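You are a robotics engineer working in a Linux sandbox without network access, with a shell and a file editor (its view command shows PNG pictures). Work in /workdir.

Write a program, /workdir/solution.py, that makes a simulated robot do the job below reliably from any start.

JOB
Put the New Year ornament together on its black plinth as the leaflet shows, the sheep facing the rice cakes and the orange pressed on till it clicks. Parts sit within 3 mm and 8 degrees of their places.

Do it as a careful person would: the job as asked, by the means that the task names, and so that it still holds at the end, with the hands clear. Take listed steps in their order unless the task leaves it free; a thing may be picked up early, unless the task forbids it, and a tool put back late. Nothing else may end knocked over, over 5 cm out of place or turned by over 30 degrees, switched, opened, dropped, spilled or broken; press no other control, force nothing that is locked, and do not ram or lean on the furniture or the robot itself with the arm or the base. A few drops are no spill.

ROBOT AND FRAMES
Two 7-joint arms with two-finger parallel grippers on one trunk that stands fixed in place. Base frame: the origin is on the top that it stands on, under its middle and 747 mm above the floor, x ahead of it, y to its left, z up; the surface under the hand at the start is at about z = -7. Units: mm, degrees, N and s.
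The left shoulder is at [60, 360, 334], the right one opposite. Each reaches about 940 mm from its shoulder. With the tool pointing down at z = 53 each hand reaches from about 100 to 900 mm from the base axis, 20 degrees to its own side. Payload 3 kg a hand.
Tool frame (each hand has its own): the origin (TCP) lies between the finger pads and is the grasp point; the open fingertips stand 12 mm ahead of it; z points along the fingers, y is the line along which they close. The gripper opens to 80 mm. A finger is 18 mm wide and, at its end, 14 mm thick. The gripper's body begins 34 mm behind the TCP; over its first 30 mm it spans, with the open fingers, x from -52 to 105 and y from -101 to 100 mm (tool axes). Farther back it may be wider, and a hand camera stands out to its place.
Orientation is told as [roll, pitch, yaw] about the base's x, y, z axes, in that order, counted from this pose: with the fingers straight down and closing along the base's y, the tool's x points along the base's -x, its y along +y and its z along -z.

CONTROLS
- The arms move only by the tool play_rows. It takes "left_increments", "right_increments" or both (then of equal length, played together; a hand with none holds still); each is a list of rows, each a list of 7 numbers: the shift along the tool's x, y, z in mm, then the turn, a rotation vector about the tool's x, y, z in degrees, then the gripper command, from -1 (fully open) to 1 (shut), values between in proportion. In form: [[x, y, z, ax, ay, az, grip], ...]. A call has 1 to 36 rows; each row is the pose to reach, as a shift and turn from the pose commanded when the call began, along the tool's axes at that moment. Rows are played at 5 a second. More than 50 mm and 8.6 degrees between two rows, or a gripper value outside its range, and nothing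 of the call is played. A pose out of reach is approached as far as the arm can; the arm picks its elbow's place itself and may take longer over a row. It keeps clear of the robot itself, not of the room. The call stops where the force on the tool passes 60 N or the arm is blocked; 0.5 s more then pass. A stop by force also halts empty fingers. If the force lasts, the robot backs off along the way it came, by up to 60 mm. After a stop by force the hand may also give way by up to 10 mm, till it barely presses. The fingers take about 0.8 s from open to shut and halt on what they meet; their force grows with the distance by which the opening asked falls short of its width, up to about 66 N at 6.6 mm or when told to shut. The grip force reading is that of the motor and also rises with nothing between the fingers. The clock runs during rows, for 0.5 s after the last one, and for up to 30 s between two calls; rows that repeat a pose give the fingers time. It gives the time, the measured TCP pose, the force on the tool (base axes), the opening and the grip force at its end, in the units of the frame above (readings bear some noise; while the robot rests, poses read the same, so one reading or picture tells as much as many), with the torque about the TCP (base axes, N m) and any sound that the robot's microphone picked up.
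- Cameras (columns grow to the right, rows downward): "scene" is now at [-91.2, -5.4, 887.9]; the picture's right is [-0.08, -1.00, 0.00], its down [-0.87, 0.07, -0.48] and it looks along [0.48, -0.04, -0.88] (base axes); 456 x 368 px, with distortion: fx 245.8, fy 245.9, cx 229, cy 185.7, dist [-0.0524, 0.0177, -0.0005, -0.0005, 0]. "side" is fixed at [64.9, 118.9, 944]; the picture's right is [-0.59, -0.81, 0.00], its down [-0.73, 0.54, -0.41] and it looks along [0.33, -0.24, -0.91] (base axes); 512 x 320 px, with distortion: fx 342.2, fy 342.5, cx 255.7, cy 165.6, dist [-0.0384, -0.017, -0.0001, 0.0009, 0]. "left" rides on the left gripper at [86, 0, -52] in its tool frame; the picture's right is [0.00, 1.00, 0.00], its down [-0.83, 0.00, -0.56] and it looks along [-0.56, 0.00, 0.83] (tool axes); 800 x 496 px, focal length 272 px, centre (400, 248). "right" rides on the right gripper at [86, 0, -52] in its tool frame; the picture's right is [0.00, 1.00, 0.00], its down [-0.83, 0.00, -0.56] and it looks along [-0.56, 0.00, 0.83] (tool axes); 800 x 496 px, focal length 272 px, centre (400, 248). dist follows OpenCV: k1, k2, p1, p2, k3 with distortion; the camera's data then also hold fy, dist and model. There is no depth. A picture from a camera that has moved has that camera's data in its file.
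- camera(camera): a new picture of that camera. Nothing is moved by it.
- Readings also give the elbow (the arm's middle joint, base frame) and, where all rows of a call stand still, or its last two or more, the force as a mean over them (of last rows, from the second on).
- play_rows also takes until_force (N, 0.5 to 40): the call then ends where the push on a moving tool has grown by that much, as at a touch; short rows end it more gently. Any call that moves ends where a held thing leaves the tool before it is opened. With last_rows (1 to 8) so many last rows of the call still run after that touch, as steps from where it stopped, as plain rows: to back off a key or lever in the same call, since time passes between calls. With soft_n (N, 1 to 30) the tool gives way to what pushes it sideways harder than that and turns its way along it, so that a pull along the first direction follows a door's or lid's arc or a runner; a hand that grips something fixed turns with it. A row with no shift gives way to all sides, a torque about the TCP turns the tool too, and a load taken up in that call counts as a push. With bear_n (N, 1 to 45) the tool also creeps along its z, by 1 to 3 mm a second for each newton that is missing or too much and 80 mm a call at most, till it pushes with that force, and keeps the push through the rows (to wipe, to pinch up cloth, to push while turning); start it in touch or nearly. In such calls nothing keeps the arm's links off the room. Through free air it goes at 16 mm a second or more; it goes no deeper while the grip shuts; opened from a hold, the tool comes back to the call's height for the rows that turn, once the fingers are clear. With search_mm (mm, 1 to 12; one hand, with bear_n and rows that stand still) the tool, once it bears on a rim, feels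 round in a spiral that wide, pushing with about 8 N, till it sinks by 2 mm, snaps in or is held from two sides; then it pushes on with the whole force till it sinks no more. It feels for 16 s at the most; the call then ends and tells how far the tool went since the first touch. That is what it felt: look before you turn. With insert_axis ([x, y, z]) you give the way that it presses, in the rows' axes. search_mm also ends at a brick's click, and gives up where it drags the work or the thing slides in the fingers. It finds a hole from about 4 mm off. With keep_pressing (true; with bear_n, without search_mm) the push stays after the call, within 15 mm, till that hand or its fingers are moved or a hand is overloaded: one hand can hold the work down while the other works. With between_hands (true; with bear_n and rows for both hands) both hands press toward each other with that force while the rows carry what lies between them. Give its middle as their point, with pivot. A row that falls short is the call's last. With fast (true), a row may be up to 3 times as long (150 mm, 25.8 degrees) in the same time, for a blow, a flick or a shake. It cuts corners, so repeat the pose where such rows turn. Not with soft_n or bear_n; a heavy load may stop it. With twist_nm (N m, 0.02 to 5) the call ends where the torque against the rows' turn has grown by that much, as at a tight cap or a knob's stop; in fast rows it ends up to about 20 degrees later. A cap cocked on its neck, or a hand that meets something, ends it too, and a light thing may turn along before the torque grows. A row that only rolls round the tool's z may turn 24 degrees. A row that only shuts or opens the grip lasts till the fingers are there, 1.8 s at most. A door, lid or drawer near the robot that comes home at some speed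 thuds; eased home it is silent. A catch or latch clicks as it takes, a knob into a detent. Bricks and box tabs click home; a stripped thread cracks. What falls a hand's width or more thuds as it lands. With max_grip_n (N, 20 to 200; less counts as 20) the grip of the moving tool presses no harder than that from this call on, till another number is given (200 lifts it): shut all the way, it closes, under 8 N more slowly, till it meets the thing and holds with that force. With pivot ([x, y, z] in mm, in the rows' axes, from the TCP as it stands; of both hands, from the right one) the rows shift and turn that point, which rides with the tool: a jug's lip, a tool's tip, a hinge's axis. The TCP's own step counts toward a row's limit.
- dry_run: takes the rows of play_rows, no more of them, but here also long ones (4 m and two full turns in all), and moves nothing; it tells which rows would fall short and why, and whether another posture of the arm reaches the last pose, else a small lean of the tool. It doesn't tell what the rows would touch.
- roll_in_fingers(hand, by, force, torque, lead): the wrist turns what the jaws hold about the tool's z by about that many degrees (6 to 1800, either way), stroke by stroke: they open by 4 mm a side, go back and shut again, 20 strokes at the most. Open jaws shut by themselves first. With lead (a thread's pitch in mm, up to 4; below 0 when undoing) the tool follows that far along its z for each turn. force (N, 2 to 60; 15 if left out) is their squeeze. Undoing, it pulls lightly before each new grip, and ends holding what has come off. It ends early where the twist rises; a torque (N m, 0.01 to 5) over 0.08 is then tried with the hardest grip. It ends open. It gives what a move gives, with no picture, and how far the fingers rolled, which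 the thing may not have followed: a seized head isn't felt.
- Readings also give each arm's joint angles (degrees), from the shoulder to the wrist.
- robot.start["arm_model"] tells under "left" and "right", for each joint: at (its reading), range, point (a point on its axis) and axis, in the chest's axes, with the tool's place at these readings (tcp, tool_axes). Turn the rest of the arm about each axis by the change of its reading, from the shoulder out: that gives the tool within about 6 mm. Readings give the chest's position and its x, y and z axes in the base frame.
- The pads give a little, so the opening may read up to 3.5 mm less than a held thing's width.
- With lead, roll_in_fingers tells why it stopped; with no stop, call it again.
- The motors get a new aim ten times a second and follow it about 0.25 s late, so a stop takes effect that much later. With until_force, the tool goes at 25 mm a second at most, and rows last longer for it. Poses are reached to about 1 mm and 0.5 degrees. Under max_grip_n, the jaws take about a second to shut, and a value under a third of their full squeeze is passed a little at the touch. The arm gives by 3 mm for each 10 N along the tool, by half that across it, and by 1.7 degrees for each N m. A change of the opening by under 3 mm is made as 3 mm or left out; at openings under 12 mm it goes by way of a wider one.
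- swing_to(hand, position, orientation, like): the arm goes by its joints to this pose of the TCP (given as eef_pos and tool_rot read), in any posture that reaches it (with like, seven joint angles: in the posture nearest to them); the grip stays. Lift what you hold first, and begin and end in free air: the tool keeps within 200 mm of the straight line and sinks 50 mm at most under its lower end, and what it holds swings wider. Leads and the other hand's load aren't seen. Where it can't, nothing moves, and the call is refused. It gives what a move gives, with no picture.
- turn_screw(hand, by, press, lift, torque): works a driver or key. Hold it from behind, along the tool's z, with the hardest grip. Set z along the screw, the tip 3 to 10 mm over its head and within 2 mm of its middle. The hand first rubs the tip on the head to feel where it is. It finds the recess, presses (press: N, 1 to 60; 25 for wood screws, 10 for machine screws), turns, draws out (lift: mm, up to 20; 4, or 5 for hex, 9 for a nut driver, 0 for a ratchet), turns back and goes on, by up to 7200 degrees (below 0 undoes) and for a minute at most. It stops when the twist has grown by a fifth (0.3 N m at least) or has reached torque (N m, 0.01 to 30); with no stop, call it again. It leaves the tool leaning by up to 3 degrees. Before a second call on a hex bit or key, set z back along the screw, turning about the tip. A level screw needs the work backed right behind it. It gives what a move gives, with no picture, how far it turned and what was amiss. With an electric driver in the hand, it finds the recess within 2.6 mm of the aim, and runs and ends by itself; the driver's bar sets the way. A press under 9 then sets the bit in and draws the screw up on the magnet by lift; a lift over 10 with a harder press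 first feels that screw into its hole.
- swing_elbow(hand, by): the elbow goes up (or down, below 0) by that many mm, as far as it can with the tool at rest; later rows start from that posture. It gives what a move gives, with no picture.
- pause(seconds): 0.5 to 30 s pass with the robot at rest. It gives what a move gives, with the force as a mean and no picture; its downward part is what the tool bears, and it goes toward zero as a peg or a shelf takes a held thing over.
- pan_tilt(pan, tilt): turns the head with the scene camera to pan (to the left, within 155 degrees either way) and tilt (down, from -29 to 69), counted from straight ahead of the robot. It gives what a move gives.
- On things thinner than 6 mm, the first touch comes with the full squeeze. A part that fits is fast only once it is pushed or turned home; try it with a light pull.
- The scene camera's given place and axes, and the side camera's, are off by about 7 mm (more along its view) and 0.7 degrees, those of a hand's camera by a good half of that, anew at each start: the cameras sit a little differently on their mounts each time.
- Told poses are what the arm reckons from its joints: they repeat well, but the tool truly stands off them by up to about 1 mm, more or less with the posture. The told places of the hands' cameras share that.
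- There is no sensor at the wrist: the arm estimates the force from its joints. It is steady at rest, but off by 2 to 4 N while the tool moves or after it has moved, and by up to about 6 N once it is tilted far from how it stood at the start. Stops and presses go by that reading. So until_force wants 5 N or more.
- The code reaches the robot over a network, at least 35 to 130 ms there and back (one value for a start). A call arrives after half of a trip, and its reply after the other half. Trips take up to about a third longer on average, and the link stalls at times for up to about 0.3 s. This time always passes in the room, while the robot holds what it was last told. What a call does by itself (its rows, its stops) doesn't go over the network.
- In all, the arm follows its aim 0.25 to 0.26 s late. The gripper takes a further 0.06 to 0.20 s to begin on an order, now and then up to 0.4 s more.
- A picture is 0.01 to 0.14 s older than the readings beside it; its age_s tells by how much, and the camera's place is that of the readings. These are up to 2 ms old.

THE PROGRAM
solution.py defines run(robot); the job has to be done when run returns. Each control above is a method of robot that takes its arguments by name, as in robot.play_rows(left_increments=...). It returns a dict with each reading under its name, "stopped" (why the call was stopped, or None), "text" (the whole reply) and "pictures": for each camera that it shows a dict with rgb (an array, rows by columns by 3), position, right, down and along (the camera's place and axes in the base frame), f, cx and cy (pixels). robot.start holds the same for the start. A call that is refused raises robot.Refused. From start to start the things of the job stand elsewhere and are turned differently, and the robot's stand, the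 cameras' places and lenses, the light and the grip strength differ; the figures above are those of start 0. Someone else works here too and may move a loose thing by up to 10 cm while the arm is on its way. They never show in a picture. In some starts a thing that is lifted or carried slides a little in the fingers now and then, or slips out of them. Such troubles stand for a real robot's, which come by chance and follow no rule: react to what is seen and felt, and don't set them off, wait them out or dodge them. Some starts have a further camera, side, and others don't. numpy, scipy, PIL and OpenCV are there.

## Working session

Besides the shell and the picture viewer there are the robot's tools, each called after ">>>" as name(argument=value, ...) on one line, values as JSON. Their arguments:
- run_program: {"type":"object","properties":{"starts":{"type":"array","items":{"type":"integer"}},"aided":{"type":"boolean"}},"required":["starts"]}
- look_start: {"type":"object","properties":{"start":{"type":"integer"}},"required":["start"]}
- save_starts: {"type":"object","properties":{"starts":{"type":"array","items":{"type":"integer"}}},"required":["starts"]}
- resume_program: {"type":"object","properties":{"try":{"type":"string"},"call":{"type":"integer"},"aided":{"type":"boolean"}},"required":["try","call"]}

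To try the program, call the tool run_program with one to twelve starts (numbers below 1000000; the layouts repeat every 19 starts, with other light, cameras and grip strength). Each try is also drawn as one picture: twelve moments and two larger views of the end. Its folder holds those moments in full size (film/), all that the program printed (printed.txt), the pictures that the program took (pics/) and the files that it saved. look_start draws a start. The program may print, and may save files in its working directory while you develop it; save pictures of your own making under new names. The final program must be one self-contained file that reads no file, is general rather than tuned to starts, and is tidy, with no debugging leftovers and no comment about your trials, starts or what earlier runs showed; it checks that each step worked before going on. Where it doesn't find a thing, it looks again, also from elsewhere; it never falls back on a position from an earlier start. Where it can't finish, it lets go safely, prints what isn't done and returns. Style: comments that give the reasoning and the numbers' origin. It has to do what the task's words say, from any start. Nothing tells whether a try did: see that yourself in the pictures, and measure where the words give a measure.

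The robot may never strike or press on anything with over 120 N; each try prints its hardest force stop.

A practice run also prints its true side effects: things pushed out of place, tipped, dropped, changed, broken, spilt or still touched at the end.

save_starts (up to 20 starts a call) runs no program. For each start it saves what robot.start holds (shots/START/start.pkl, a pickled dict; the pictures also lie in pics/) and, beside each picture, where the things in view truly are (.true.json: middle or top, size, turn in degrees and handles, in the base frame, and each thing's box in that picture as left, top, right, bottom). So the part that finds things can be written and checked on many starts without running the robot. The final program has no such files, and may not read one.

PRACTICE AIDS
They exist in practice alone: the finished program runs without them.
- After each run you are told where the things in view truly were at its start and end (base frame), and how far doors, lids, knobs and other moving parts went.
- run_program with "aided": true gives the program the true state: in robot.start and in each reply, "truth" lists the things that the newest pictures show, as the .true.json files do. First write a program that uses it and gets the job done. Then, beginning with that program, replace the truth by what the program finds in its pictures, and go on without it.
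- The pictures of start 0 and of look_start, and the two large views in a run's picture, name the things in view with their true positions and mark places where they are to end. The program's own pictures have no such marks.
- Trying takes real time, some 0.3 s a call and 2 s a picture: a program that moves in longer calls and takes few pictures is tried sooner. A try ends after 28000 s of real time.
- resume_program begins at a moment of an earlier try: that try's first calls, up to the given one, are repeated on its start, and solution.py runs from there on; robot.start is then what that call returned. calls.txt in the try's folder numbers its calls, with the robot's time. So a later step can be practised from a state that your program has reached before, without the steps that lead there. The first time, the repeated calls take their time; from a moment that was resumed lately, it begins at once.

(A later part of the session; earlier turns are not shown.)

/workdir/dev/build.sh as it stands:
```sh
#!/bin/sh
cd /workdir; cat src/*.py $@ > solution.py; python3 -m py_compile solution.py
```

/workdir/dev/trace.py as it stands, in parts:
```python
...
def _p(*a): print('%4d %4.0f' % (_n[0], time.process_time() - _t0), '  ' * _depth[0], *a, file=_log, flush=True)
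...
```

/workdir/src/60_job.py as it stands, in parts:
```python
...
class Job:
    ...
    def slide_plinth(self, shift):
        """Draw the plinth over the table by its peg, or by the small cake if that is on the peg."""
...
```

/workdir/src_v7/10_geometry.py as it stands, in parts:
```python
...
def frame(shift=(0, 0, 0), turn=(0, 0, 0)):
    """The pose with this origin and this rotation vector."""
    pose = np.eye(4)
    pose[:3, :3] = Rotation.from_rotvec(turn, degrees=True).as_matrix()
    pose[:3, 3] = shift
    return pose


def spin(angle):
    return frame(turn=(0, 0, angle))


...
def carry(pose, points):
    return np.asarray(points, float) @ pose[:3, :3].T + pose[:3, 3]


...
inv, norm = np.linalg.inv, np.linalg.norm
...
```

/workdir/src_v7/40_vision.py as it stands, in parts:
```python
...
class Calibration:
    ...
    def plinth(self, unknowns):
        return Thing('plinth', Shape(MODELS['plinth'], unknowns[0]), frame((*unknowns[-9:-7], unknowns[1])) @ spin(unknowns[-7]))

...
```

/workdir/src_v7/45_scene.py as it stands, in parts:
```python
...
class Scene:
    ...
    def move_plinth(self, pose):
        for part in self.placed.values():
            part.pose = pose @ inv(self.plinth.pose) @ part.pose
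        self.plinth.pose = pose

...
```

```bash
cd /workdir && cat src/60_job.py
```

```text
# ---------------------------------------------------------------- the job

HIGH = 365.0  # a swing that begins this high stays over the leaflet
BLIND = 185.0  # and at this height the hand is over any part, seen or not
ENTERED = 3.5  # a part that is this far below a socket's rim is past its chamfer
# Where a part that met a rim is tried next, round by round. It is least sure along the tool's x, which the camera looks along.
MISSES = [[(0, 0), (1.2, 0), (-1.2, 0), (0, 1.2), (0, -1.2), (2.5, 0), (-2.5, 0)],
          [(0, 0), (2, 1.3), (-2, -1.3), (2, -1.3), (-2, 1.3)],
          [(0, 0), (4, 0), (-4, 0), (0, 2.4), (0, -2.4)]]
TRIES = 14  # looks, detours and tries for one step


def sits(step, errors):
    """Whether these measures, taken together, put a step's part well within the job's 3 mm and 8 degrees of its seat.
    No socket holds a bamboo's yaw, which a picture tells to about 3 degrees."""
    errors = [(error[:3, 3], turn_of(error)) for error in errors if error is not None]
    shift, turn = np.median(errors, 0) if errors else np.full((2, 3), np.inf)
    return norm(shift) < 2.4 and norm(turn[:2] if step.name in ROUND else turn) < (4.5 if step.name == 'bamboo' else 6)


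class Job:
    def __init__(self, robot):
        self.robot, self.scene = robot, Scene()
        self.arms = [Arm(robot, side) for side in SIDE]
        self.busy = None  # the arm that is over the table
        self.tried = []  # the hands' poses at the grips that were tried in this step
        self.unsure = False  # whether something has gone wrong since the last look round
        self.clicked = self.leaning = False  # whether the orange has clicked, and whether the screen leans in its slot
        self.touches = collections.Counter()  # how often each of those two was pressed or righted in its place
        self.slid = False  # whether the plinth has been slid into reach, which is done only once

    # ---- getting about

    def rise(self, arm):
        """Take the hand up from among the things, and upright if there is room for that."""
        if arm.pose[2, 3] > HIGH - 10:
            return
        planner, (x, y, _) = Planner(self.scene, leeway=1.5), arm.pose[:3, 3] - arm.shoulder
        bearing, out = np.clip(np.degrees(np.arctan2(y, x)), -50, 50), np.clip(np.hypot(x, y), 380, 560)
        above = raised(arm.pose, HIGH - arm.pose[2, 3])
        spot = (*(arm.shoulder + carry(spin(bearing), (out, 0, 0)))[:2], HIGH)
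        goals = [tool_pose(spot, unfold(above)[3] + turn) for turn in (0, 45, -45)] + [frame(spot - above[:3, 3]) @ above]
        for goal in goals:
            way = planner.route(arm, arm.joints, arm.pose, goal, arm.gap, arm.held)
            if way and arm.gets_along(way[0]):
                return arm.travel(*way[0])
        # Hemmed in: straight up as far as the robot lets it, and once it is over everything, away from the robot.
        arm.play(line(arm.pose, above))
        if BLIND < arm.pose[2, 3] < HIGH - 10:
            arm.play(line(arm.pose, frame((330 - arm.pose[0, 3], -arm.pose[1, 3] / 2, 0)) @ arm.pose))
            arm.play(line(arm.pose, raised(arm.pose, HIGH - arm.pose[2, 3])))

    def park(self):
        if self.busy:
            self.rise(self.busy)
            self.busy.swing(PARKED)
            self.busy = None

    def employ(self, arm, joints):
        """Bring that arm over the table, with the other out of its way."""
        self.rise(arm) if self.busy is arm else self.park()
        self.busy = arm
        arm.swing(joints)

    def way_to(self, arm, goal, lowest=0.0):
        """The legs of a way to that pose, or None. An empty hand may first swing to a fresh posture."""
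        planner = Planner(self.scene)
        for joints in [None] * (self.busy is arm) + ([] if arm.held else list(planner.postures(arm, goal))):
            if joints is not None:
                if not planner.route(arm, joints, arm.model.forward(joints)[0], goal, OPEN, None, lowest):
                    continue
                self.employ(arm, joints)
            way = planner.route(arm, arm.joints, arm.pose, goal, OPEN, arm.held, lowest)
            if way and arm.gets_along(way[0]):
                return way[0]

    def approach(self, arm, legs):
        """Follow a route, making sure before the way down that nothing there has been moved."""
        arm.travel(*legs[:2])
        view, held = arm.look(), arm.held
        if held and self.watch_held(arm, view) and norm(arm.held.middle - held.middle) > 15:
            raise Trouble(f'the {held.name} has slid in the fingers')
        for thing in self.recheck([view]):
            raise Trouble(f'the {thing.name} has been moved')
        arm.travel(legs[2])

    # ---- looking

    def look_at(self, arm, target, distance, yaw=0.0, pitch=34.0):
        """A picture of the target, from farther off if need be, or None where the arm can't get there.
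        At this pitch the camera looks straight down."""
        pose = spin(yaw) @ frame(turn=(0, pitch, 0)) @ DOWN
        for way in distance, distance + 100:
            pose[:3, 3] = np.array((*target[:2], self.scene.table + 20)) - pose[:3, :3] @ (CAMERA + way * SIGHT)
            legs = self.way_to(arm, pose, BLIND)
            if legs:
                arm.travel(legs[0])
                arm.opening = arm.opening if arm.held else OPEN
                arm.travel(*legs[1:])
                return arm.look()

    def sweep(self, arm, places, distance):
        """Pictures from over these places, which are told for the left arm and mirrored for the right."""
        views = [self.look_at(arm, (x, y * SIDE[arm.side]), distance) for x, y in places]
        return [view for view in views if view]

    def handiest(self, place):
        return min(self.arms, key=lambda arm: stretch_cost(arm, tool_pose((*place[:2], 200))) - 0.3 * (arm is self.busy))

    def calibrate(self, arm, calibration):
        """Find the plinth with this hand's camera, and measure it from several sides."""
        scene = self.scene
        for attempt in range(5):
            arm.mount_error = np.eye(4)
            views = self.sweep(arm, [(370 - 25 * attempt, 200 - 25 * attempt), (370 - 25 * attempt, -30)], 400)
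            scene.leaflet = scene.leaflet or scene.find('leaflet', scene.chart(views, ((450, 0), (350, 450)), 6), (-150, -30))[1]
            scene.plinth = scene.find('plinth', scene.chart(views, ((340, 0), (240, 340)), 4))[1]
            for turn, pitch, distance in (0, 34, 270), (-85, 0, 230), (0, 0, 230), (85, 0, 230):
                views.append(self.look_at(arm, scene.plinth.middle, distance, turn + (10 * attempt - 45) * SIDE[arm.side], pitch))
            plinth = calibration.add([view for view in views if view], scene.plinth.pose)
            if plinth:
                scene.resize(calibration.unknowns[0])
                scene.plinth, scene.table = plinth, plinth.pose[2, 3]
                return
        raise Trouble('the plinth was not found')

    def survey(self):
        """Find the leaflet, the plinth and the parts."""
        scene, calibration, overview = self.scene, Calibration(), []
        for arm in self.arms:
            arm.move(raised(arm.pose, max(0, HIGH - arm.pose[2, 3])))
        for arm in self.arms:
            arm.swing(PARKED)
        for arm in self.arms:
            self.calibrate(arm, calibration)
            overview += self.sweep(arm, [(340, 30), (400, 200), (400, 380)], 300)
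        scene.leaflet = scene.settle(scene.grounded(scene.leaflet), overview, [])[1]
        scene.find_missing(overview)
        if scene.missing():
            self.search_table(0)

    def search_table(self, attempt):
        """Look all over the table for missing parts, from other places at each attempt."""
        places = [(x + 25 * (attempt % 3), y + 40 * (attempt % 4)) for x, y in ((260, -20), (400, 0), (440, 180), (400, 380))]
        views = [view for arm in sorted(self.arms, key=lambda arm: arm is not self.busy) for view in self.sweep(arm, places, 280)]
        self.recheck(views)
        self.scene.find_missing(views)

    def look_round(self):
        """After a mishap: see what has changed round the hand, and find again what is missing there."""
        scene, arm = self.scene, self.busy or self.arms[0]
        near = np.clip(arm.pose[:2, 3], (200, -480), (560, 480))
        attitude = (unfold(arm.pose)[3], 10) if arm.held else (0, 34)  # what is held isn't swung about
        arm = arm if arm.held else self.handiest(near)
        views = [self.look_at(arm, near + shift, 300, *attitude) for shift in ((0, 60), (0, -60), (-50, 0))]
        views = [view for view in views if view]
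        self.recheck(views)
        if views and not arm.held:
            scene.find_missing(views, (near, (230, 230)))
        self.unsure = bool(arm.held) and len(scene.missing()) > 1  # that has to wait till the hand is empty

    def recheck(self, views):
        """Follow the plinth if it has been moved, and forget what the pictures show to be gone from its place."""
        scene, gone = self.scene, []
        for thing in [scene.plinth] + scene.trays + scene.loose:
            others = scene.others(thing)
            seeing = [view for view in views if view.shows(view.project(thing.middle), 15) and norm(view.pose[:3, 3] - thing.middle) < 400]
            score, shown = support(thing, seeing, others)
            if shown > 60 and score < DOUBTED:
                score, seen = scene.pin_down(thing, seeing, others)
                if score > SURE:
                    scene.move_plinth(seen.pose) if thing is scene.plinth else setattr(thing, 'pose', seen.pose)
                elif score < (DOUBTED if thing in scene.trays else FOUND):  # from afar, a tray hardly stands out
                    gone.append(thing)
        if scene.plinth in gone:
            score, plinth = scene.find('plinth', scene.chart(views, (scene.plinth.middle[:2], (240, 240)), 4))
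            if score > FOUND:
                scene.move_plinth(plinth.pose)
        scene.trays = [tray for tray in scene.trays if tray not in gone]
        scene.loose = [part for part in scene.loose if part not in gone]
        return gone

    def watch_held(self, arm, view, felt=()):
        """Measure how the part sits in the fingers; it may have slid down between the pads, or turned there.
        Among many guesses one may fit by chance, so a slide has to fit clearly better, unless it was felt too."""
        others, part, view.held = self.scene.others(), arm.held, []
        down = -arm.pose[2, :3] * (1, 0, 1)

        def fitted(ways, turns, slack, reach, along=down, hold=arm.holds[-1]):
            guesses = [part.at(arm.pose @ frame(np.multiply(along, way), turn) @ hold) for way in ways for turn in turns]
            return best_fit(guesses, [view], slack, reach, others, arm.pose)

        straight, snug, loose = [(0, 0, 0)], (0.8, 0.7, 0.7, 0.7, 1, 1.5), (1, 0.7, 2, 1.5, 1.5, 1.5)
        room = carry(arm.pose @ arm.holds[-1], part.shape.corners)[:, 2].max() - fingertips(arm.pose, arm.gap)
        score, seen = fitted([0], straight, snug, 5)
        slides = [(0.02, fitted(felt, straight, loose, 6))] if felt else []
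        slides += [(CHANCE, fitted([0], straight, snug, 5, hold=hold)) for hold in arm.holds[-3:-1]]  # in case a slide was none
        slides.append((0.1, fitted(np.arange(3, np.clip(room, 4, 36), 4), straight, loose, 6)))
        if part.name in ('bamboo', 'orange') or room < 12:  # the pads don't square these
            slides.append((CLEARLY, fitted([0], [(tilt, 0, 0) for tilt in (-4, 4, -11, 11)], (0.8, 0.7, 0.7, 3, 1, 1.5), 5)))
        if part.name == 'sheep':  # it is held by its round back, and nods as it creeps down
            slides.append((CLEARLY, fitted([2.5], [(0, -3, 0), (0, 3, 0)], (1.2, 0.7, 1.5, 1, 3, 1.5), 6)))
        if part.name == 'screen' and felt:  # it is seen edge on, so a fit hardly moves it lengthwise
            slides.append((CLEARLY, fitted((-4.5, -3, -1.5, 1.5, 3, 4.5), straight, snug, 5, (1, 0, 0))))
        if score < SURE:
            turns = [(0, turn, 0) for turn in (-10, 10, -22, 22)]
            slides.append((max(0.15, 0.45 - score), fitted((0, 5, 11), turns, (3, 0.7, 3, 1, 6, 2), 8)))
        unmoved, shown = seen, support(seen, [view], others)[1]
        for gain, (slid_score, slid) in slides:
            # A guess that hides much of its outline behind the fingers has proved so much less.
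            slid_score = DOUBTED + (slid_score - DOUBTED) * min(1, 1.3 * support(slid, [view], others)[1] / (shown + 1))
            if slid_score > max(score + gain, FOUND):
                score, seen = slid_score, slid
        arm.held, view.held = seen.at(inv(arm.pose) @ seen.pose), [seen]
        if seen is not unmoved:
            arm.holds.append(arm.held.pose)
        self.scene.backs[part.name] = seen.pose[:3, 1]
        return score

    def watch_plinth(self, view, step):
        """Measure the plinth, which is light and may have been nudged. The fit may tilt it a little to take up
        the camera's errors, so it is levelled again about the place where the step's part enters."""
        scene = self.scene
        score, plinth = scene.pin_down(scene.grounded(scene.plinth), [view], scene.others(scene.plinth), 8)
        if score > FOUND:
            entry = (step.seat + step.depth * UP) * scene.scale
            scene.move_plinth(frame(carry(plinth.pose, entry)) @ spin(heading(plinth.pose)) @ frame(-entry))
        return score

    def misfit(self, step, view):
        """How that step's part stands off its seat in a picture, or None if it isn't seen there."""
        scene, part = self.scene, self.scene.placed[step]
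        self.watch_plinth(view, step)
        leans, yaws = (0, -3.5, 3.5) if step.name in RACKS else [0], (0, -15, 15, -30, 30) if step.name == 'bamboo' else [0]
        guesses = [part.at(part.pose @ frame(turn=(lean, 0, yaw))) for lean in leans for yaw in yaws]
        score, seen = best_fit(guesses, [view], (0.7, 0.7, 2, 3, 3, 12), 5, scene.others(part), part.pose, CHANCE)
        twisted = step.name == 'bamboo' and scene.best_twin(seen, [view], scene.others(part))[0] > score + CLEARLY
        return inv(part.pose) @ seen.pose if score > FOUND and not twisted else None

    def front_view(self, turn):
        """A picture of the ornament, taken that many degrees round from its front."""
        plinth = self.scene.plinth
        return self.look_at(self.handiest(plinth.middle), plinth.middle, 250, heading(plinth.pose) + 90 + turn, 0)

    def verify(self, step, views):
        """Make sure that a part sits in its place, looking from other sides while that is in doubt.
        If it doesn't, it counts as loose again: on its socket's rim, or somewhere yet to be found."""
        scene, views, errors = self.scene, list(views), [self.misfit(step, view) for view in views]
        further = filter(None, map(self.front_view, (0, 60, -60)))
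        while not sits(step, errors) and (view := next(further, None)):
            self.recheck([view])
< truncated lines 254-295 >
...)
            tool = seen.pose @ inv(part.pose) @ pick.tool
            arm.move(backed(tool, way), 20)
        if arm.feel(tool, step=3) < 3:
            arm.pinch()
        if arm.opening or not grip.width - 5 < arm.gap < pick.opening - SPARE + 2:  # the pads give by up to 3.5 mm
            self.let_go(arm)
            raise Trouble(f'the fingers did not get round the {part.name}')
        # The pads centre the part and square it; what the hand is off in their plane remains.
        error = inv(arm.pose) @ tool
        arm.holds = [frame(error[:3, 3] * (1, 0, 1), turn_of(error) * (0, 1, 0)) @ inv(grip.pose)]
        arm.held, arm.width = part.at(arm.holds[0]), arm.gap
        arm.move(scene.lifted(arm.pose, part), 8)
        self.watch_held(arm, arm.look())
        if apart(inv(arm.held.pose), grip.pose)[0] > (10 if part.name == 'screen' else 4.5):  # too little hold is left
            if self.set_down(arm, tool @ inv(grip.pose), max((arm.pose @ arm.held.pose - seen.pose)[2, 3] - 6, 0)):
                raise Trouble(f'the {part.name} slid in the fingers as it was lifted')

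    def let_go(self, arm):
        arm.held = None
        arm.grip(arm.opening or arm.gap + 1 + RELEASE)
        arm.move(backed(arm.pose, HOVER), 15)

    def bring(self, arm, goals, depth):
        """Carry the held part to over one of the goals, by way of another posture if need be.
        Gives that goal, or None if there is no way in this grip."""
        planner, grip = Planner(self.scene, leeway=1.5), Grip(inv(arm.held.pose), arm.gap + 1, 0)
        options = planner.placings(arm, arm.held, grip, goals, depth)
        for joints in [None] + [joints for _, goal in options[:2] for joints in planner.postures(arm, goal @ grip.pose)]:
            if joints is not None:
                if not any(planner.carries(arm, joints, arm.model.forward(joints)[0], arm.held, grip, options, depth)):
                    continue
                self.employ(arm, joints)
            for goal, legs, rest in planner.carries(arm, arm.joints, arm.pose, arm.held, grip, options, depth):
                if arm.gets_along(legs + rest):
                    self.approach(arm, legs)
                    return goal

    def aim(self, arm, step, goal):
        """Line the held part up just over its socket, with both in one picture so that the camera's errors
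        cancel. Gives the goal as it is seen now, or None if the way has to be planned anew."""
        scene = self.scene
        offset, planned = inv(scene.seat(step)) @ goal, goal @ inv(arm.held.pose)
        for closer in True, False:
            view = arm.look()
            self.watch_held(arm, view)
            if self.watch_plinth(view, step) < DOUBTED:
                raise Trouble('the plinth is not where it was')
            goal = scene.seat(step) @ offset
            tool = goal @ inv(arm.held.pose)
            way, turn = apart(tool, planned)
            if way > 8 or turn > 4:
                return None
            if closer:
                arm.feel(raised(tool, step.depth * scene.scale + 6), step=4)
        return goal

    def lower(self, arm, goal, depth, misses=MISSES[0]):
        """Let the held part down into a socket that deep; True if it went in. Where it meets the rim, a round part
        is rubbed about on it. That would turn any other in the fingers, so those are tried a little to each side."""
        name, start, entered = arm.held.name, arm.pose, max(depth - ENTERED, 3)

        def short():
            return (arm.pose @ arm.held.pose - goal)[2, 3]

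        for x, y in misses[:1] if name in ROUND else misses:
            tool = frame(carry(spin(unfold(start)[3]), (x, y, 0))) @ goal @ inv(arm.held.pose)
            if apart(tool, start)[1] > 5:  # it has turned in the fingers, and the hand may not have room to follow
                break
            arm.place(raised(tool, np.clip(depth + 2, short() - 6, short())))
            arm.feel(raised(tool, -1.5))
            if short() > 2.5:  # it may have slid down in the fingers, and so be at the bottom or on the rim
                self.watch_held(arm, arm.look(), [way for way in (short(), short() - depth) if way > 2.5])
            if name in ROUND and short() > entered:
                arm.search(4)
            if 2 < short() < entered:  # it is in, but rubs
                arm.feel(raised(arm.pose, -short() - 3), 18)
            if short() < (4 if name in RACKS else entered):  # a board that is barely in would topple
                return True
            arm.move(raised(arm.pose, max(depth - short(), 0) + 4), 5)
        return False

    def press(self, arm, forces):
        """Push down with each of these forces till the orange clicks; the stop comes some 8 N late."""
        for force in forces:
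            if not arm.clicked:
                arm.feel(raised(arm.pose, -5 - 0.4 * force), force)  # the arm gives by 0.3 mm a newton
        self.clicked = arm.clicked

    def hovers(self, part, height, yaws, gap):
        """Bring an empty hand over a part on the plinth, in one way after another. Gives the arm, and a pose at that
        height in the part's frame where there is room for the hand with that gap."""
        planner, stances = Planner(self.scene, part), [tool_pose((0, 0, height), yaw) for yaw in yaws]
        options = [(planner.stance_cost(part.pose @ stance, gap, part) + stretch_cost(arm, part.pose @ stance), arm, stance)
                   for arm in self.arms for stance in stances]
        for _, arm, stance in 2 * sorted((option for option in options if option[0] < np.inf), key=lambda option: option[0]):
            legs = self.way_to(arm, raised(part.pose @ stance, 50))
            if legs:
                self.approach(arm, legs)
                yield arm, stance
        raise Trouble(f'no hand gets over the {part.name}')

    def reach_over(self, step, height, yaws, gap):
        """Bring an empty hand over a part that is in its place, and make sure that it still is; from the front, if it
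        is hard to see from above. Gives the arm and its pose on the part."""
        part = self.scene.placed[step]
        for checks, (arm, stance) in enumerate(self.hovers(part, height, yaws, gap)):
            if sits(step, [self.misfit(step, arm.look())]) or checks:
                return arm, part.pose @ stance
            self.verify(step, [])

    def slide_plinth(self, shift):
        """Draw the plinth over the table by its peg, or by the small cake if that is on the peg."""
        scene, step = self.scene, next(step for step in STEPS if step.name == 'small cake')
        handle, gap = scene.placed.get(step) or scene.new(step.name).at(scene.seat(step)), 44 * scene.scale + SPARE
        arm, stance = next(self.hovers(handle, 16, range(0, 360, 15), gap))
        if self.watch_plinth(arm.look(), step) < FOUND:
            raise Trouble('the plinth is not where it was')
        arm.grip(gap)
        if arm.feel(scene.seat(step) @ stance, step=3) < 3:
            arm.pinch()
            self.slid, start = True, arm.pose
            arm.feel(frame(shift) @ start, 15)
            scene.move_plinth(frame((*(arm.pose - start)[:2, 3], 0)) @ scene.plinth.pose)
        self.let_go(arm)
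        self.unsure = self.watch_plinth(arm.look(), step) < SURE

    def press_from_above(self, step):
        """The click takes up to 42 N, which is more than a grip passes on; so push with the shut fingertips."""
        arm, tool = self.reach_over(step, self.scene.shapes[step.name].corners[:, 2].max() + 12, range(0, 360, 30), 0)
        arm.clicked = False
        arm.grip(0)
        arm.place(raised(tool, 8))
        arm.feel(raised(tool, -4))
        self.press(arm, (25, 40, 40))
        arm.move(raised(arm.pose, HOVER), 15)
        arm.grip(OPEN)
        self.verify(step, [arm.look()])

    def straighten(self, step):
        """A jolt tips the screen against the side of its slot, which takes its middle 4 mm off. A pinch rights it."""
        arm, tool = self.reach_over(step, 106 * self.scene.scale, (0, 180), 34)
        arm.grip(34)
        if arm.feel(tool, step=3) < 3:
            arm.place(tool)
            arm.pinch()
        self.let_go(arm)
        self.verify(step, [arm.look()])

    def insert(self, arm, step):
        """Put the held part into its socket or on the peg and let go; or set it down if that fails in this grip."""
        scene, part, depth = self.scene, arm.held, step.depth * self.scene.scale
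        arm.clicked = False
        for misses in MISSES:
            goal = self.bring(arm, scene.goals(step), depth)
            if goal is None:
                break
            try:
                goal = self.aim(arm, step, goal)
                if goal is None or not self.lower(arm, goal, depth, misses):
                    continue
                if step.name == 'orange':
                    self.press(arm, [22])
            except Slip as slip:  # from right over its place, it may well have dropped into it
                print(slip)
            scene.placed[step] = part.at(scene.seat(step))
            self.let_go(arm)
            return self.verify(step, [arm.look()])
        known = list(scene.loose)
        self.put_down(arm, scene.seat(step))
        scene.loose = [other for other in scene.loose if other in known]  # it may have been seen wrongly
        raise Trouble(f'the {step.name} would not go in from this grip')

    def set_down(self, arm, goal, depth):
        """Lower the held part to a resting place right under it and let go; False if something is in the way."""
        scene, part = self.scene, arm.held.at(goal)
        arm.feel(raised(goal @ inv(arm.held.pose), depth + 6), step=4)
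        if not self.lower(arm, goal, depth):
            return False
        self.let_go(arm)
        score, seen = scene.pin_down(part, [arm.look()], scene.others())
        if score > FOUND and goal[2, 2] > 0.95:
            scene.loose.append(seen)
        else:  # it may have rolled or toppled
            self.unsure = True
        return True

    def put_down(self, arm, seat, goals=None):
        """Carry the held part to one of the goals and set it down, or else wherever this grip allows."""
        scene, depth = self.scene, RACK_DEPTH * self.scene.scale
        anywhere = Planner(scene).waypoints(arm.held.at(arm.pose @ arm.held.pose), seat)
        for goals in itertools.chain([goals] if goals else [], anywhere):
            goal = self.bring(arm, goals, depth)
            if goal is not None:
                view = arm.look()
                self.watch_held(arm, view)
                for tray in scene.trays:
                    if tray.name == arm.held.name + ' tray':  # a rack has to be hit to a millimetre
                        seen = scene.grounded(scene.pin_down(tray, [view], scene.others(tray), 4)[1])
                        goal, tray.pose = seen.pose @ inv(tray.pose) @ goal, seen.pose
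                if self.set_down(arm, goal, depth):
                    return
        raise Trouble(f'there is no place to set the {arm.held.name} down')

    # ---- the steps

    def is_done(self, step):
        amiss = {'screen': self.leaning, 'orange': not self.clicked}.get(step.name)
        return step in self.scene.placed and not (amiss and self.touches[step] < 4)

    def advance(self, step, attempt):
        """Do the next thing that a step needs: find its part, get it and its seat within reach, put it in, or touch it up."""
        scene, arm, seat = self.scene, self.busy, self.scene.seat(step)
        if step in scene.placed:
            self.touches[step] += 1
            return self.straighten(step) if step.name == 'screen' else self.press_from_above(step)
        if arm and arm.held:
            return self.insert(arm, step) if arm.held.name == step.name else self.put_down(arm, seat)
        parts = [part for part in scene.loose if part.name == step.name]
        for part in parts:
            if self.fetch(part, scene.goals(step), step.depth * scene.scale):
                return self.insert(self.busy, step)
        if parts and not self.slid and (shift := plinth_shift(scene, self.arms, parts[0], step)).any():
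            return self.slide_plinth(shift)
        for part in parts:
            for other, goals in Planner(scene, part).detours(self.arms, part, step):
                if self.fetch(other, goals, RACK_DEPTH * scene.scale, askew=True):
                    return self.put_down(self.busy, seat, goals)
        scene.loose = [part for part in scene.loose if part not in parts]  # they may have been seen wrongly
        self.search_table(attempt)

    def do(self, step):
        """One step of the leaflet, taken up again from how things are after any mishap."""
        self.tried = []
        for attempt in range(TRIES):
            try:
                if self.unsure:
                    self.look_round()
                self.advance(step, attempt)
            except (Trouble, self.robot.Refused) as trouble:
                print(f'{step.name}: {trouble}')
                self.unsure = True
            if self.is_done(step):
                return
        raise Trouble(f'the {step.name} could not be put in its place')

    def inspect(self):
        """See that no later step has upset an earlier one; True if all is well. The clicked orange holds the cakes."""
        views = [view for view in map(self.front_view, (35, -35)) if view]
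        self.recheck(views)
        for step in STEPS:
            if step.name not in ROUND:
                self.verify(step, views)
        return all(map(self.is_done, STEPS))

    def assemble(self):
        self.survey()
        for _ in range(5):
            for step in STEPS:
                if not self.is_done(step):
                    self.do(step)
            try:
                if self.inspect():
                    return
            except (Trouble, self.robot.Refused) as trouble:
                print(f'Inspection: {trouble}')
                self.unsure = True
        raise Trouble('the ornament did not pass the inspection')

    def finish(self):
        """Leave with empty hands, clear of the work."""
        arm = self.busy
        try:
            if arm and arm.held:
                self.put_down(arm, self.scene.plinth.pose)
        except Trouble:
            if arm.held:
                arm.feel(raised(arm.pose, self.scene.table - arm.pose[2, 3]))
                self.let_go(arm)
        self.park()


def run(robot):
    job, faults = Job(robot), []
    for stage in job.assemble, job.finish:
        try:
            stage()
        except Exception as error:  # whatever it was, the hands have to let go safely
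            faults.append(str(error))
    faults += [f'the {step.name} is not in its place' for step in STEPS if step not in job.scene.placed]
    if not job.clicked:
        faults.append('the orange was not heard to click')
    print('Not done: ' + '; '.join(faults) if faults else 'The ornament is together.')
```

```bash
cd /workdir && cat dev/trace.py; grep -n "def plinth_shift" -A32 src/50_plan.py; cat dev/tr.sh; sed -n 254,296p src/60_job.py
```

```text
# ================= development tracing (not part of the final program)
import pickle, time, traceback, os
np.set_printoptions(precision=2, suppress=True, linewidth=200)
_log = open('trace.txt', 'w'); _views = []; _truth = [None]; os.makedirs('views', exist_ok=True); _n = [0]; _t0 = time.process_time(); _depth = [0]
def _p(*a): print('%4d %4.0f' % (_n[0], time.process_time() - _t0), '  ' * _depth[0], *a, file=_log, flush=True)
def _vec(M): return np.r_[M[:3, 3], turn_of(M)]
def _show(x):
    if isinstance(x, Thing): return '%s%s' % (x.name, _vec(x.pose).round(1))
    if isinstance(x, Arm): return x.side
    if isinstance(x, View): return 'view%d' % x.n
    if isinstance(x, Pick): return 'Pick(%s %s grip%s w%.1f)' % (x.arm.side, x.joints.round(), unfold(x.grip.pose).round(1), x.grip.width)
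    if isinstance(x, Step): return x.name
    if isinstance(x, np.ndarray): return str((unfold(x) if x.shape == (4, 4) else x).round(1))
    if isinstance(x, (list, tuple)): return '[%d]' % len(x) if len(x) > 5 else '(' + ', '.join(map(_show, x)) + ')'
    if isinstance(x, (float, np.floating)): return '%.2f' % x
    return str(x)[:60] if not isinstance(x, Map) else 'map'
def _wrap(cls, name, enter=False, after=None):
    f = getattr(cls, name, None)
    if f is None: return
    def g(self, *a, **k):
        if enter: _p('>', name, *map(_show, a))
        _depth[0] += enter
        try: r = f(self, *a, **k)
        except Trouble as e:
            _p('!', name, e); raise
        finally: _depth[0] -= enter
        if not enter or r is not None or after: _p('<' if enter else '=', name, *([] if enter else map(_show, a[:2])), '->', _show(r), after(self, *a) if after else '')
        return r
    setattr(cls, name, g)
class _Robot:
    def __init__(s, r): s.r = r; s.start = r.start; s.Refused = r.Refused
    def __getattr__(s, name):
        def g(**k):
            o = getattr(s.r, name)(**k); _n[0] += 1
            if name == 'camera': _truth[0] = o.get('truth')
            opts = {a: b for a, b in k.items() if 'increments' not in a and a != 'insert_axis'}
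            if name == 'play_rows':
                side = 'left' if 'left_increments' in k else 'right'; rows = k[side + '_increments']
                extra = [l for l in o['text'].split('\n') if l and not l.startswith(('time_s', 'left_', 'right_', 'chest', 'head', 'left joints', 'right joints', 'stopped', 'stops so'))]
                if opts or o['stopped'] or len(rows) <= 2 and not np.any(np.round(rows[-1][:6], 3)) or extra:
                    _p('play', side[0], len(rows), np.round(rows[-1], 1), opts, '| pos', o[side + '_eef_pos'], 'F', o[side + '_force'], 'gap', o[side + '_finger_gap'], o[side + '_grip_force'], '|', (o['stopped'] or '').split('): ')[-1][:45], extra or '')
            elif name == 'dry_run' and 'every row' not in o['text']: _p('dry', o['text'][:200])
            return o
        return g
_init = View.__init__
_play = Arm.play
def _pl(self, poses, **o):
    r = _play(self, poses, **o); w, t = apart(self.pose, poses[-1])
    if not o and (w > 3 or t > 2): _p('MISS', self.side, _vec(inv(poses[-1]) @ self.pose).round(1), self.joints)
    return r
Arm.play = _pl
def _vinit(self, picture, arm):
    _init(self, picture, arm); self.n = len(_views)
    _views.append(dict(side=arm.side, pose=arm.pose.copy(), gap=arm.gap, call=_n[0], held=arm.held and (arm.held.name, arm.held.pose), state=_state(), truth=_truth[0], joints=arm.joints, pic={**picture, 'rgb': None}))
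    open('views/%d.bin' % self.n, 'wb').write(cv2.imencode('.png', picture['rgb'])[1].tobytes())
View.__init__ = _vinit
_job = [None]
def _state():
    j = _job[0]; sc = j.scene; d = lambda t: t and (t.name, t.pose.copy())
    return dict(table=sc.table, scale=sc.scale, leaflet=d(sc.leaflet), plinth=d(sc.plinth), trays=[*map(d, sc.trays)], loose=[*map(d, sc.loose)],
                placed=[*map(d, sc.placed.values())], steps=[STEPS.index(k) for k in sc.placed], mounts={a.side: a.mount_error.copy() for a in j.arms}, busy=j.busy and j.busy.side,
                held={a.side: (d(a.held), a.opening) for a in j.arms})
_jinit = Job.__init__
def _ji(self, robot): _jinit(self, robot); _job[0] = self
Job.__init__ = _ji
_wrap(Job, 'survey', True, lambda j: 'scale %.3f table %.1f ' % (j.scene.scale, j.scene.table) + ' '.join(_show(t) for t in j.scene.others()))
_wrap(Job, 'calibrate', True, lambda j, arm, v: _vec(arm.mount_error))
for _name in 'do', 'take', 'insert', 'search_table', 'look_round', 'press', 'press_from_above', 'slide_plinth', 'straighten', 'put_down', 'lower', 'inspect', 'verify', 'aim', 'finish': _wrap(Job, _name, True)
_wrap(Job, 'recheck'); _wrap(Job, 'bring'); _wrap(Job, 'misfit'); _wrap(Job, 'look_at')
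_wrap(Job, 'watch_held', after=lambda j, arm, *a: arm.held and unfold(inv(arm.held.pose)))
_wrap(Job, 'watch_plinth', after=lambda j, *a: _show(j.scene.plinth))
_wrap(Scene, 'find'); _wrap(Job, 'fetch'); _wrap(Job, 'way_to'); _wrap(Arm, 'feel')
_settle = Scene.pin_down
def _st(self, thing, views, others, *a, **k):
    r = _settle(self, thing, views, others, *a, **k)
    if sys._getframe(1).f_code.co_name in ('take', 'insert', 'find_missing', 'seated'): _p('settle', thing.name, _show(views), '%.2f' % r[0], _vec(inv(thing.pose) @ r[1].pose))
    return r
import sys
Scene.pin_down = _st
_bf = best_fit
def best_fit(guesses, views, *a, **k):
    r = _bf(guesses, views, *a, **k); who = sys._getframe(1).f_code.co_name
    if who in ('sits', 'verify', 'fitted'):
        g = guesses[0].pose; ref = views[0].tool if who == 'fitted' else g
        _p('  fit', who, r[1].name, len(guesses), '%.2f' % r[0], _vec(inv(ref) @ r[1].pose @ inv(ref @ views[0].arm.holds[-1] if who == 'fitted' else g) @ ref).round(1))
    return r
_run = run
def run(robot):
    try: (globals().get('dev_run') or _run)(_Robot(robot))
    except Exception: _p(traceback.format_exc()); print(traceback.format_exc()[-600:])
    finally: pickle.dump((_views, _job[0] and _state()), open('views.pkl', 'wb'))
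256:def plinth_shift(scene, arms, part, step):
257-    """A shift of the plinth that lets a hand get at a step's seat, nearest to the middle between the arms first. It is
258-    zero if there is no need or none helps, and under the 5 cm by which things may end out of place."""
259-    start, around = scene.plinth.pose, [*scene.trays, *scene.loose, scene.leaflet]
260-    shifts = sorted((carry(spin(a), (44, 0, 0)) for a in range(0, 360, 20)), key=lambda shift: norm(start[:2, 3] + shift[:2] - (330, 0)))
261-    for shift in [np.zeros(3)] + shifts[:9]:
262-        scene.move_plinth(frame(shift) @ start)
263-        planner = Planner(scene, part)
264-        picks = (planner.picks(arms, part.at(goal), [(0, goal)], step.depth, patience=20) for _, goal in scene.goals(step)[:4])
265-        helps = (not shift.any() or min(map(scene.plinth.distance, around)) > 10) and any(map(any, picks))
266-        scene.move_plinth(start)
267-        if helps:
268-            return shift
269-    return np.zeros(3)
#!/bin/bash
# tr.sh RUN 'from-regex' N [skip] : compact trace
grep -v "fit fitted\|look_at\|= way_to.*-> (\|= feel\|recheck.*-> () \|= fetch.*True\|< aim\|> aim\|watch_plinth\|> verify\|fit sits\|= misfit" /workdir/runs/$1/trace.txt | sed -n "/$2/,\$p" | sed -E "s/hand would fall short: row [0-9, ]+/ /; s/hand out of reach, approached as far as the arm can: row [0-9, ]+/ OOR /; s/the force on the tool changed by as much as w/TOUCH/; s/\{'until_force': ([0-9.]+)\}/uf\1/; s/ +/ /g; s/\. / /g; s/-0 /0 /g; s/; another posture.*//" | cut -c1-${W:-200} | tail -n +${4:-1} | head -$3
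            views.append(view)
            errors.append(self.misfit(step, view))
        if sits(step, errors):
            if step.name == 'screen':
                self.leaning = min(angle_between(error[:3, 2], UP) for error in errors if error is not None) > 1.6
            return
        part = scene.placed.pop(step)
        guesses = [part.at(part.pose @ frame((0, 0, height), turn)) for height in np.arange(0, step.depth + 4, 6)
                   for turn in ((0, 0, 0), (15, 0, 0), (-15, 0, 0), (0, 15, 0), (0, -15, 0))]
        score, seen = best_fit(guesses, views[-3:], (4, 4, 4, 8, 8, 12), 8, scene.others())
        if score > FOUND:
            scene.loose.append(seen)
        raise Trouble(f'the {step.name} does not sit in its place')

    # ---- handling

    def fetch(self, part, goals, depth, askew=False):
        """Take a part in a grip that gets it to one of the goals; False if there is no such grip."""
        picks = Planner(self.scene, part).picks(self.arms, part, goals, depth, self.tried, askew=askew)
        for pick in itertools.islice(picks, 8):
            self.employ(pick.arm, pick.joints)
            if pick.arm.gets_along(pick.legs + pick.rest):
                self.tried.append((pick.arm, pick.tool))
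                self.take(part, pick)
                return True
        return False

    def take(self, part, pick):
        """Grip a part and lift it."""
        scene, arm, grip = self.scene, pick.arm, pick.grip
        arm.opening = pick.opening
        self.approach(arm, pick.legs)
        scene.loose.remove(part)  # whatever goes wrong from here on, it has to be found anew
        views = []
        for way in 30, 25:
            views.append(arm.look())
            score, seen = scene.pin_down(part, views, scene.others(), 4)
            latest, shown = support(seen, views[-1:], scene.others())  # from near by, something may hide it
            if score < FOUND or latest < DOUBTED and shown > 20 or norm(seen.middle - part.middle) > 8:
                raise Trouble(f'the {part.name} is not where it was')
            if scene.best_twin(seen, views, scene.others())[0] > score + CLEARLY:
                raise Trouble(f'the {part.name} is turned another way than it seemed')
            tool = seen.pose @ inv(part.pose) @ pick.tool
```

```bash
cd /workdir && cat > /tmp/forceslide.py <<'EOF'

# dev only: force a slide before the screen and another before the sheep
_forced = []
_ps = plinth_shift
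_adv = Job.advance
def _advance(self, step, attempt):
    if step.name in ('screen', 'sheep') and step.name not in _forced:
        _forced.append(step.name)
        scene = self.scene
        start, around = scene.plinth.pose, [*scene.trays, *scene.loose, scene.leaflet]
        shifts = sorted((carry(spin(a), (44, 0, 0)) for a in range(0, 360, 20)), key=lambda shift: norm(start[:2, 3] + shift[:2] - (getattr(self, 'home', None) if step.name == 'sheep' else (330, 0))))
        self.home = start[:2, 3].copy()
        for shift in shifts:
            scene.move_plinth(frame(shift) @ start)
            ok = min(map(scene.plinth.distance, around)) > 10
            scene.move_plinth(start)
            if ok:
                _p('FORCED SLIDE', shift)
                try: return self.slide_plinth(shift)
                finally: self.slid = False
    return _adv(self, step, attempt)
Job.advance = _advance
EOF
dev/build.sh dev/trace.py /tmp/forceslide.py
```

```text
(no output)
```

>>> run_program(starts=[1,0,12,16], aided=true)

```text
start 1: the program ran to its end; ended at 735 s after 479 calls; force stops 0; side effects: none; picture: runs/036_start1/film.png
truly, at the start (base frame, mm): ornament plinth middle [216.0, 79.0, 49.0], turned 108.0 degrees; large rice cake middle [253.0, 262.0, 15.0], turned -80.0 degrees; small rice cake middle [308.0, -136.0, 13.0], turned -84.0 degrees; gold screen middle [428.0, -187.0, 60.0], turned -84.0 degrees; bamboo decoration middle [292.0, 417.0, 37.0], turned 134.0 degrees; bamboo decoration middle [536.0, -224.0, 13.0], turned -90.0 degrees; greeting sign middle [345.0, 278.0, 35.0], turned -80.0 degrees; clay sheep middle [374.0, -139.0, 23.0], turned 100.0 degrees; wooden orange middle [305.0, 134.0, 11.0], turned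 82.0 degrees; ornament leaflet middle [553.0, 99.0, 130.0], turned -82.0 degrees; rice cake board middle [289.0, 309.0, 9.0], turned -80.0 degrees; blue t-shirt middle [368.0, 582.0, 9.0], its own corners (two of the hem, then the upper outer ends) [[482.0, 627.0, 9.0], [494.0, 561.0, 6.0], [409.0, 516.0, 7.0], [386.0, 659.0, 9.0]], the middle of its top edge [490.0, 606.0, 5.0], 27% lying open; gold screen board middle [362.0, -174.0, 9.0], turned -84.0 degrees; yuzu soap middle [563.0, 622.0, 9.0], turned -80.0 degrees
truly, at the end (base frame, mm): ornament plinth middle [206.0, 69.0, 49.0], turned 110.0 degrees; large rice cake middle [217.0, 73.0, 60.0], turned 25.0 degrees; small rice cake middle [217.0, 73.0, 81.0], turned 157.0 degrees; gold screen middle [155.0, 51.0, 74.0], turned 110.0 degrees; bamboo decoration middle [211.0, -16.0, 57.0], turned 110.0 degrees; bamboo decoration middle [153.0, 137.0, 57.0], turned 109.0 degrees; greeting sign middle [270.0, 11.0, 49.0], turned 110.0 degrees; clay sheep middle [217.0, 153.0, 37.0], turned 110.0 degrees; wooden orange middle [217.0, 73.0, 103.0], turned -72.0 degrees
The ornament is together.

start 0: the program ran to its end; ended at 701 s after 443 calls; force stops 0; side effects: none; picture: runs/036_start0/film.png
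truly, at the start (base frame, mm): ornament plinth middle [352.0, -97.0, 42.0], turned 7.0 degrees; large rice cake middle [294.0, 104.0, 9.0], turned -81.0 degrees; small rice cake middle [355.0, -311.0, 8.0], turned -81.0 degrees; gold screen middle [472.0, -355.0, 53.0], turned -81.0 degrees; bamboo decoration middle [381.0, 53.0, 31.0], turned 26.0 degrees; bamboo decoration middle [520.0, -327.0, 31.0], turned -40.0 degrees; greeting sign middle [383.0, 118.0, 29.0], turned -81.0 degrees; clay sheep middle [446.0, -216.0, 12.0], turned -15.0 degrees; wooden orange middle [253.0, 240.0, 4.0], turned 164.0 degrees; ornament leaflet middle [593.0, -62.0, 126.0], turned -82.0 degrees; rice cake board middle [330.0, 148.0, 4.0], turned -81.0 degrees; blue t-shirt middle [415.0, 420.0, 4.0], its own corners (two of the hem, then the upper outer ends) [[530.0, 462.0, 4.0], [540.0, 396.0, 1.0], [455.0, 353.0, 2.0], [435.0, 497.0, 4.0]], the middle of its top edge [537.0, 441.0, 0.0], 27% lying open; gold screen board middle [409.0, -346.0, 4.0], turned -81.0 degrees; yuzu soap middle [611.0, 456.0, 12.0], turned -81.0 degrees
truly, at the end (base frame, mm): ornament plinth middle [352.0, -98.0, 42.0], turned 6.0 degrees; large rice cake middle [353.0, -109.0, 53.0], turned 53.0 degrees; small rice cake middle [353.0, -110.0, 72.0], turned -50.0 degrees; gold screen middle [346.0, -47.0, 66.0], turned 6.0 degrees; bamboo decoration middle [427.0, -65.0, 50.0], turned 7.0 degrees; bamboo decoration middle [272.0, -82.0, 50.0], turned 8.0 degrees; greeting sign middle [283.0, -144.0, 42.0], turned 6.0 degrees; clay sheep middle [426.0, -128.0, 31.0], turned 6.0 degrees; wooden orange middle [353.0, -110.0, 93.0], turned -32.0 degrees
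bamboo: the bamboo would not go in from this grip
The ornament is together.

start 12: the program ran to its end; ended at 913 s after 528 calls; force stops 0; side effects: none; picture: runs/036_start12/film.png
truly, at the start (base frame, mm): ornament plinth middle [260.0, -5.0, 44.0], turned -127.0 degrees; large rice cake middle [229.0, 200.0, 11.0], turned -97.0 degrees; small rice cake middle [270.0, -232.0, 9.0], turned -100.0 degrees; gold screen middle [369.0, -313.0, 56.0], turned -100.0 degrees; bamboo decoration middle [162.0, 259.0, 33.0], turned -146.0 degrees; bamboo decoration middle [329.0, -332.0, 39.0], turned -26.0 degrees; greeting sign middle [321.0, 189.0, 31.0], turned -97.0 degrees; clay sheep middle [201.0, -202.0, 13.0], turned -44.0 degrees; wooden orange middle [356.0, 328.0, 6.0], turned 24.0 degrees; yuzu soap middle [578.0, 521.0, 6.0], turned -85.0 degrees; blue t-shirt middle [380.0, 499.0, 5.0], its own corners (two of the hem, then the upper outer ends) [[497.0, 533.0, 5.0], [503.0, 467.0, 2.0], [415.0, 429.0, 3.0], [405.0, 574.0, 5.0]], the middle of its top edge [504.0, 511.0, 1.0], 27% lying open; ornament leaflet middle [518.0, 4.0, 127.0], turned -85.0 degrees; rice cake board middle [277.0, 234.0, 6.0], turned -97.0 degrees
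truly, at the end (base frame, mm): ornament plinth middle [261.0, -7.0, 44.0], turned -128.0 degrees; large rice cake middle [252.0, 0.0, 56.0], turned -150.0 degrees; small rice cake middle [251.0, 1.0, 76.0], turned 175.0 degrees; gold screen middle [302.0, -39.0, 69.0], turned -128.0 degrees; bamboo decoration middle [231.0, -86.0, 52.0], turned -129.0 degrees; bamboo decoration middle [330.0, 40.0, 52.0], turned -130.0 degrees; greeting sign middle [277.0, 77.0, 44.0], turned -128.0 degrees; clay sheep middle [185.0, -40.0, 33.0], turned -128.0 degrees; wooden orange middle [251.0, 0.0, 97.0], turned 98.0 degrees
bamboo: the fingers did not get round the bamboo
bamboo: the fingers did not get round the bamboo
The ornament is together.

start 16: the program ran to its end; ended at 1455 s after 932 calls; force stops 1, the hardest at 60 N; side effects: none; picture: runs/036_start16/film.png
truly, at the start (base frame, mm): ornament plinth middle [285.0, 115.0, 41.0], turned 17.0 degrees; large rice cake middle [319.0, 306.0, 9.0], turned -108.0 degrees; small rice cake middle [212.0, -63.0, 7.0], turned -109.0 degrees; gold screen middle [294.0, -154.0, 51.0], turned -109.0 degrees; bamboo decoration middle [418.0, 443.0, 30.0], turned -96.0 degrees; bamboo decoration middle [176.0, -221.0, 30.0], turned 171.0 degrees; greeting sign middle [403.0, 279.0, 28.0], turned -108.0 degrees; clay sheep middle [253.0, -114.0, 17.0], turned -56.0 degrees; wooden orange middle [496.0, 344.0, 4.0], turned -174.0 degrees; ornament leaflet middle [543.0, 74.0, 125.0], turned -107.0 degrees; blue t-shirt middle [570.0, 565.0, 3.0], its own corners (two of the hem, then the upper outer ends) [[692.0, 557.0, 4.0], [675.0, 493.0, 1.0], [580.0, 487.0, 2.0], [619.0, 627.0, 4.0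]], the middle of its top edge [690.0, 535.0, 0.0], 27% lying open; rice cake board middle [370.0, 328.0, 3.0], turned -108.0 degrees; yuzu soap middle [764.0, 519.0, 5.0], turned -104.0 degrees
truly, at the end (base frame, mm): ornament plinth middle [242.0, 99.0, 41.0], turned 17.0 degrees; large rice cake middle [246.0, 89.0, 51.0], turned -63.0 degrees; small rice cake middle [245.0, 89.0, 71.0], turned 48.0 degrees; gold screen middle [228.0, 148.0, 64.0], turned 17.0 degrees; bamboo decoration middle [161.0, 101.0, 48.0], turned 15.0 degrees; bamboo decoration middle [310.0, 144.0, 48.0], turned 16.0 degrees; greeting sign middle [183.0, 43.0, 41.0], turned 16.0 degrees; clay sheep middle [254.0, -157.0, 8.0], turned 82.0 degrees; wooden orange middle [246.0, 89.0, 91.0], turned 142.0 degrees
screen: the screen has slid in the fingers
sheep: the sheep has been moved
sheep: the sheep slipped out of the fingers
sheep: the sheep slipped out of the fingers
Not done: the sheep could not be put in its place; the sheep is not in its place
```

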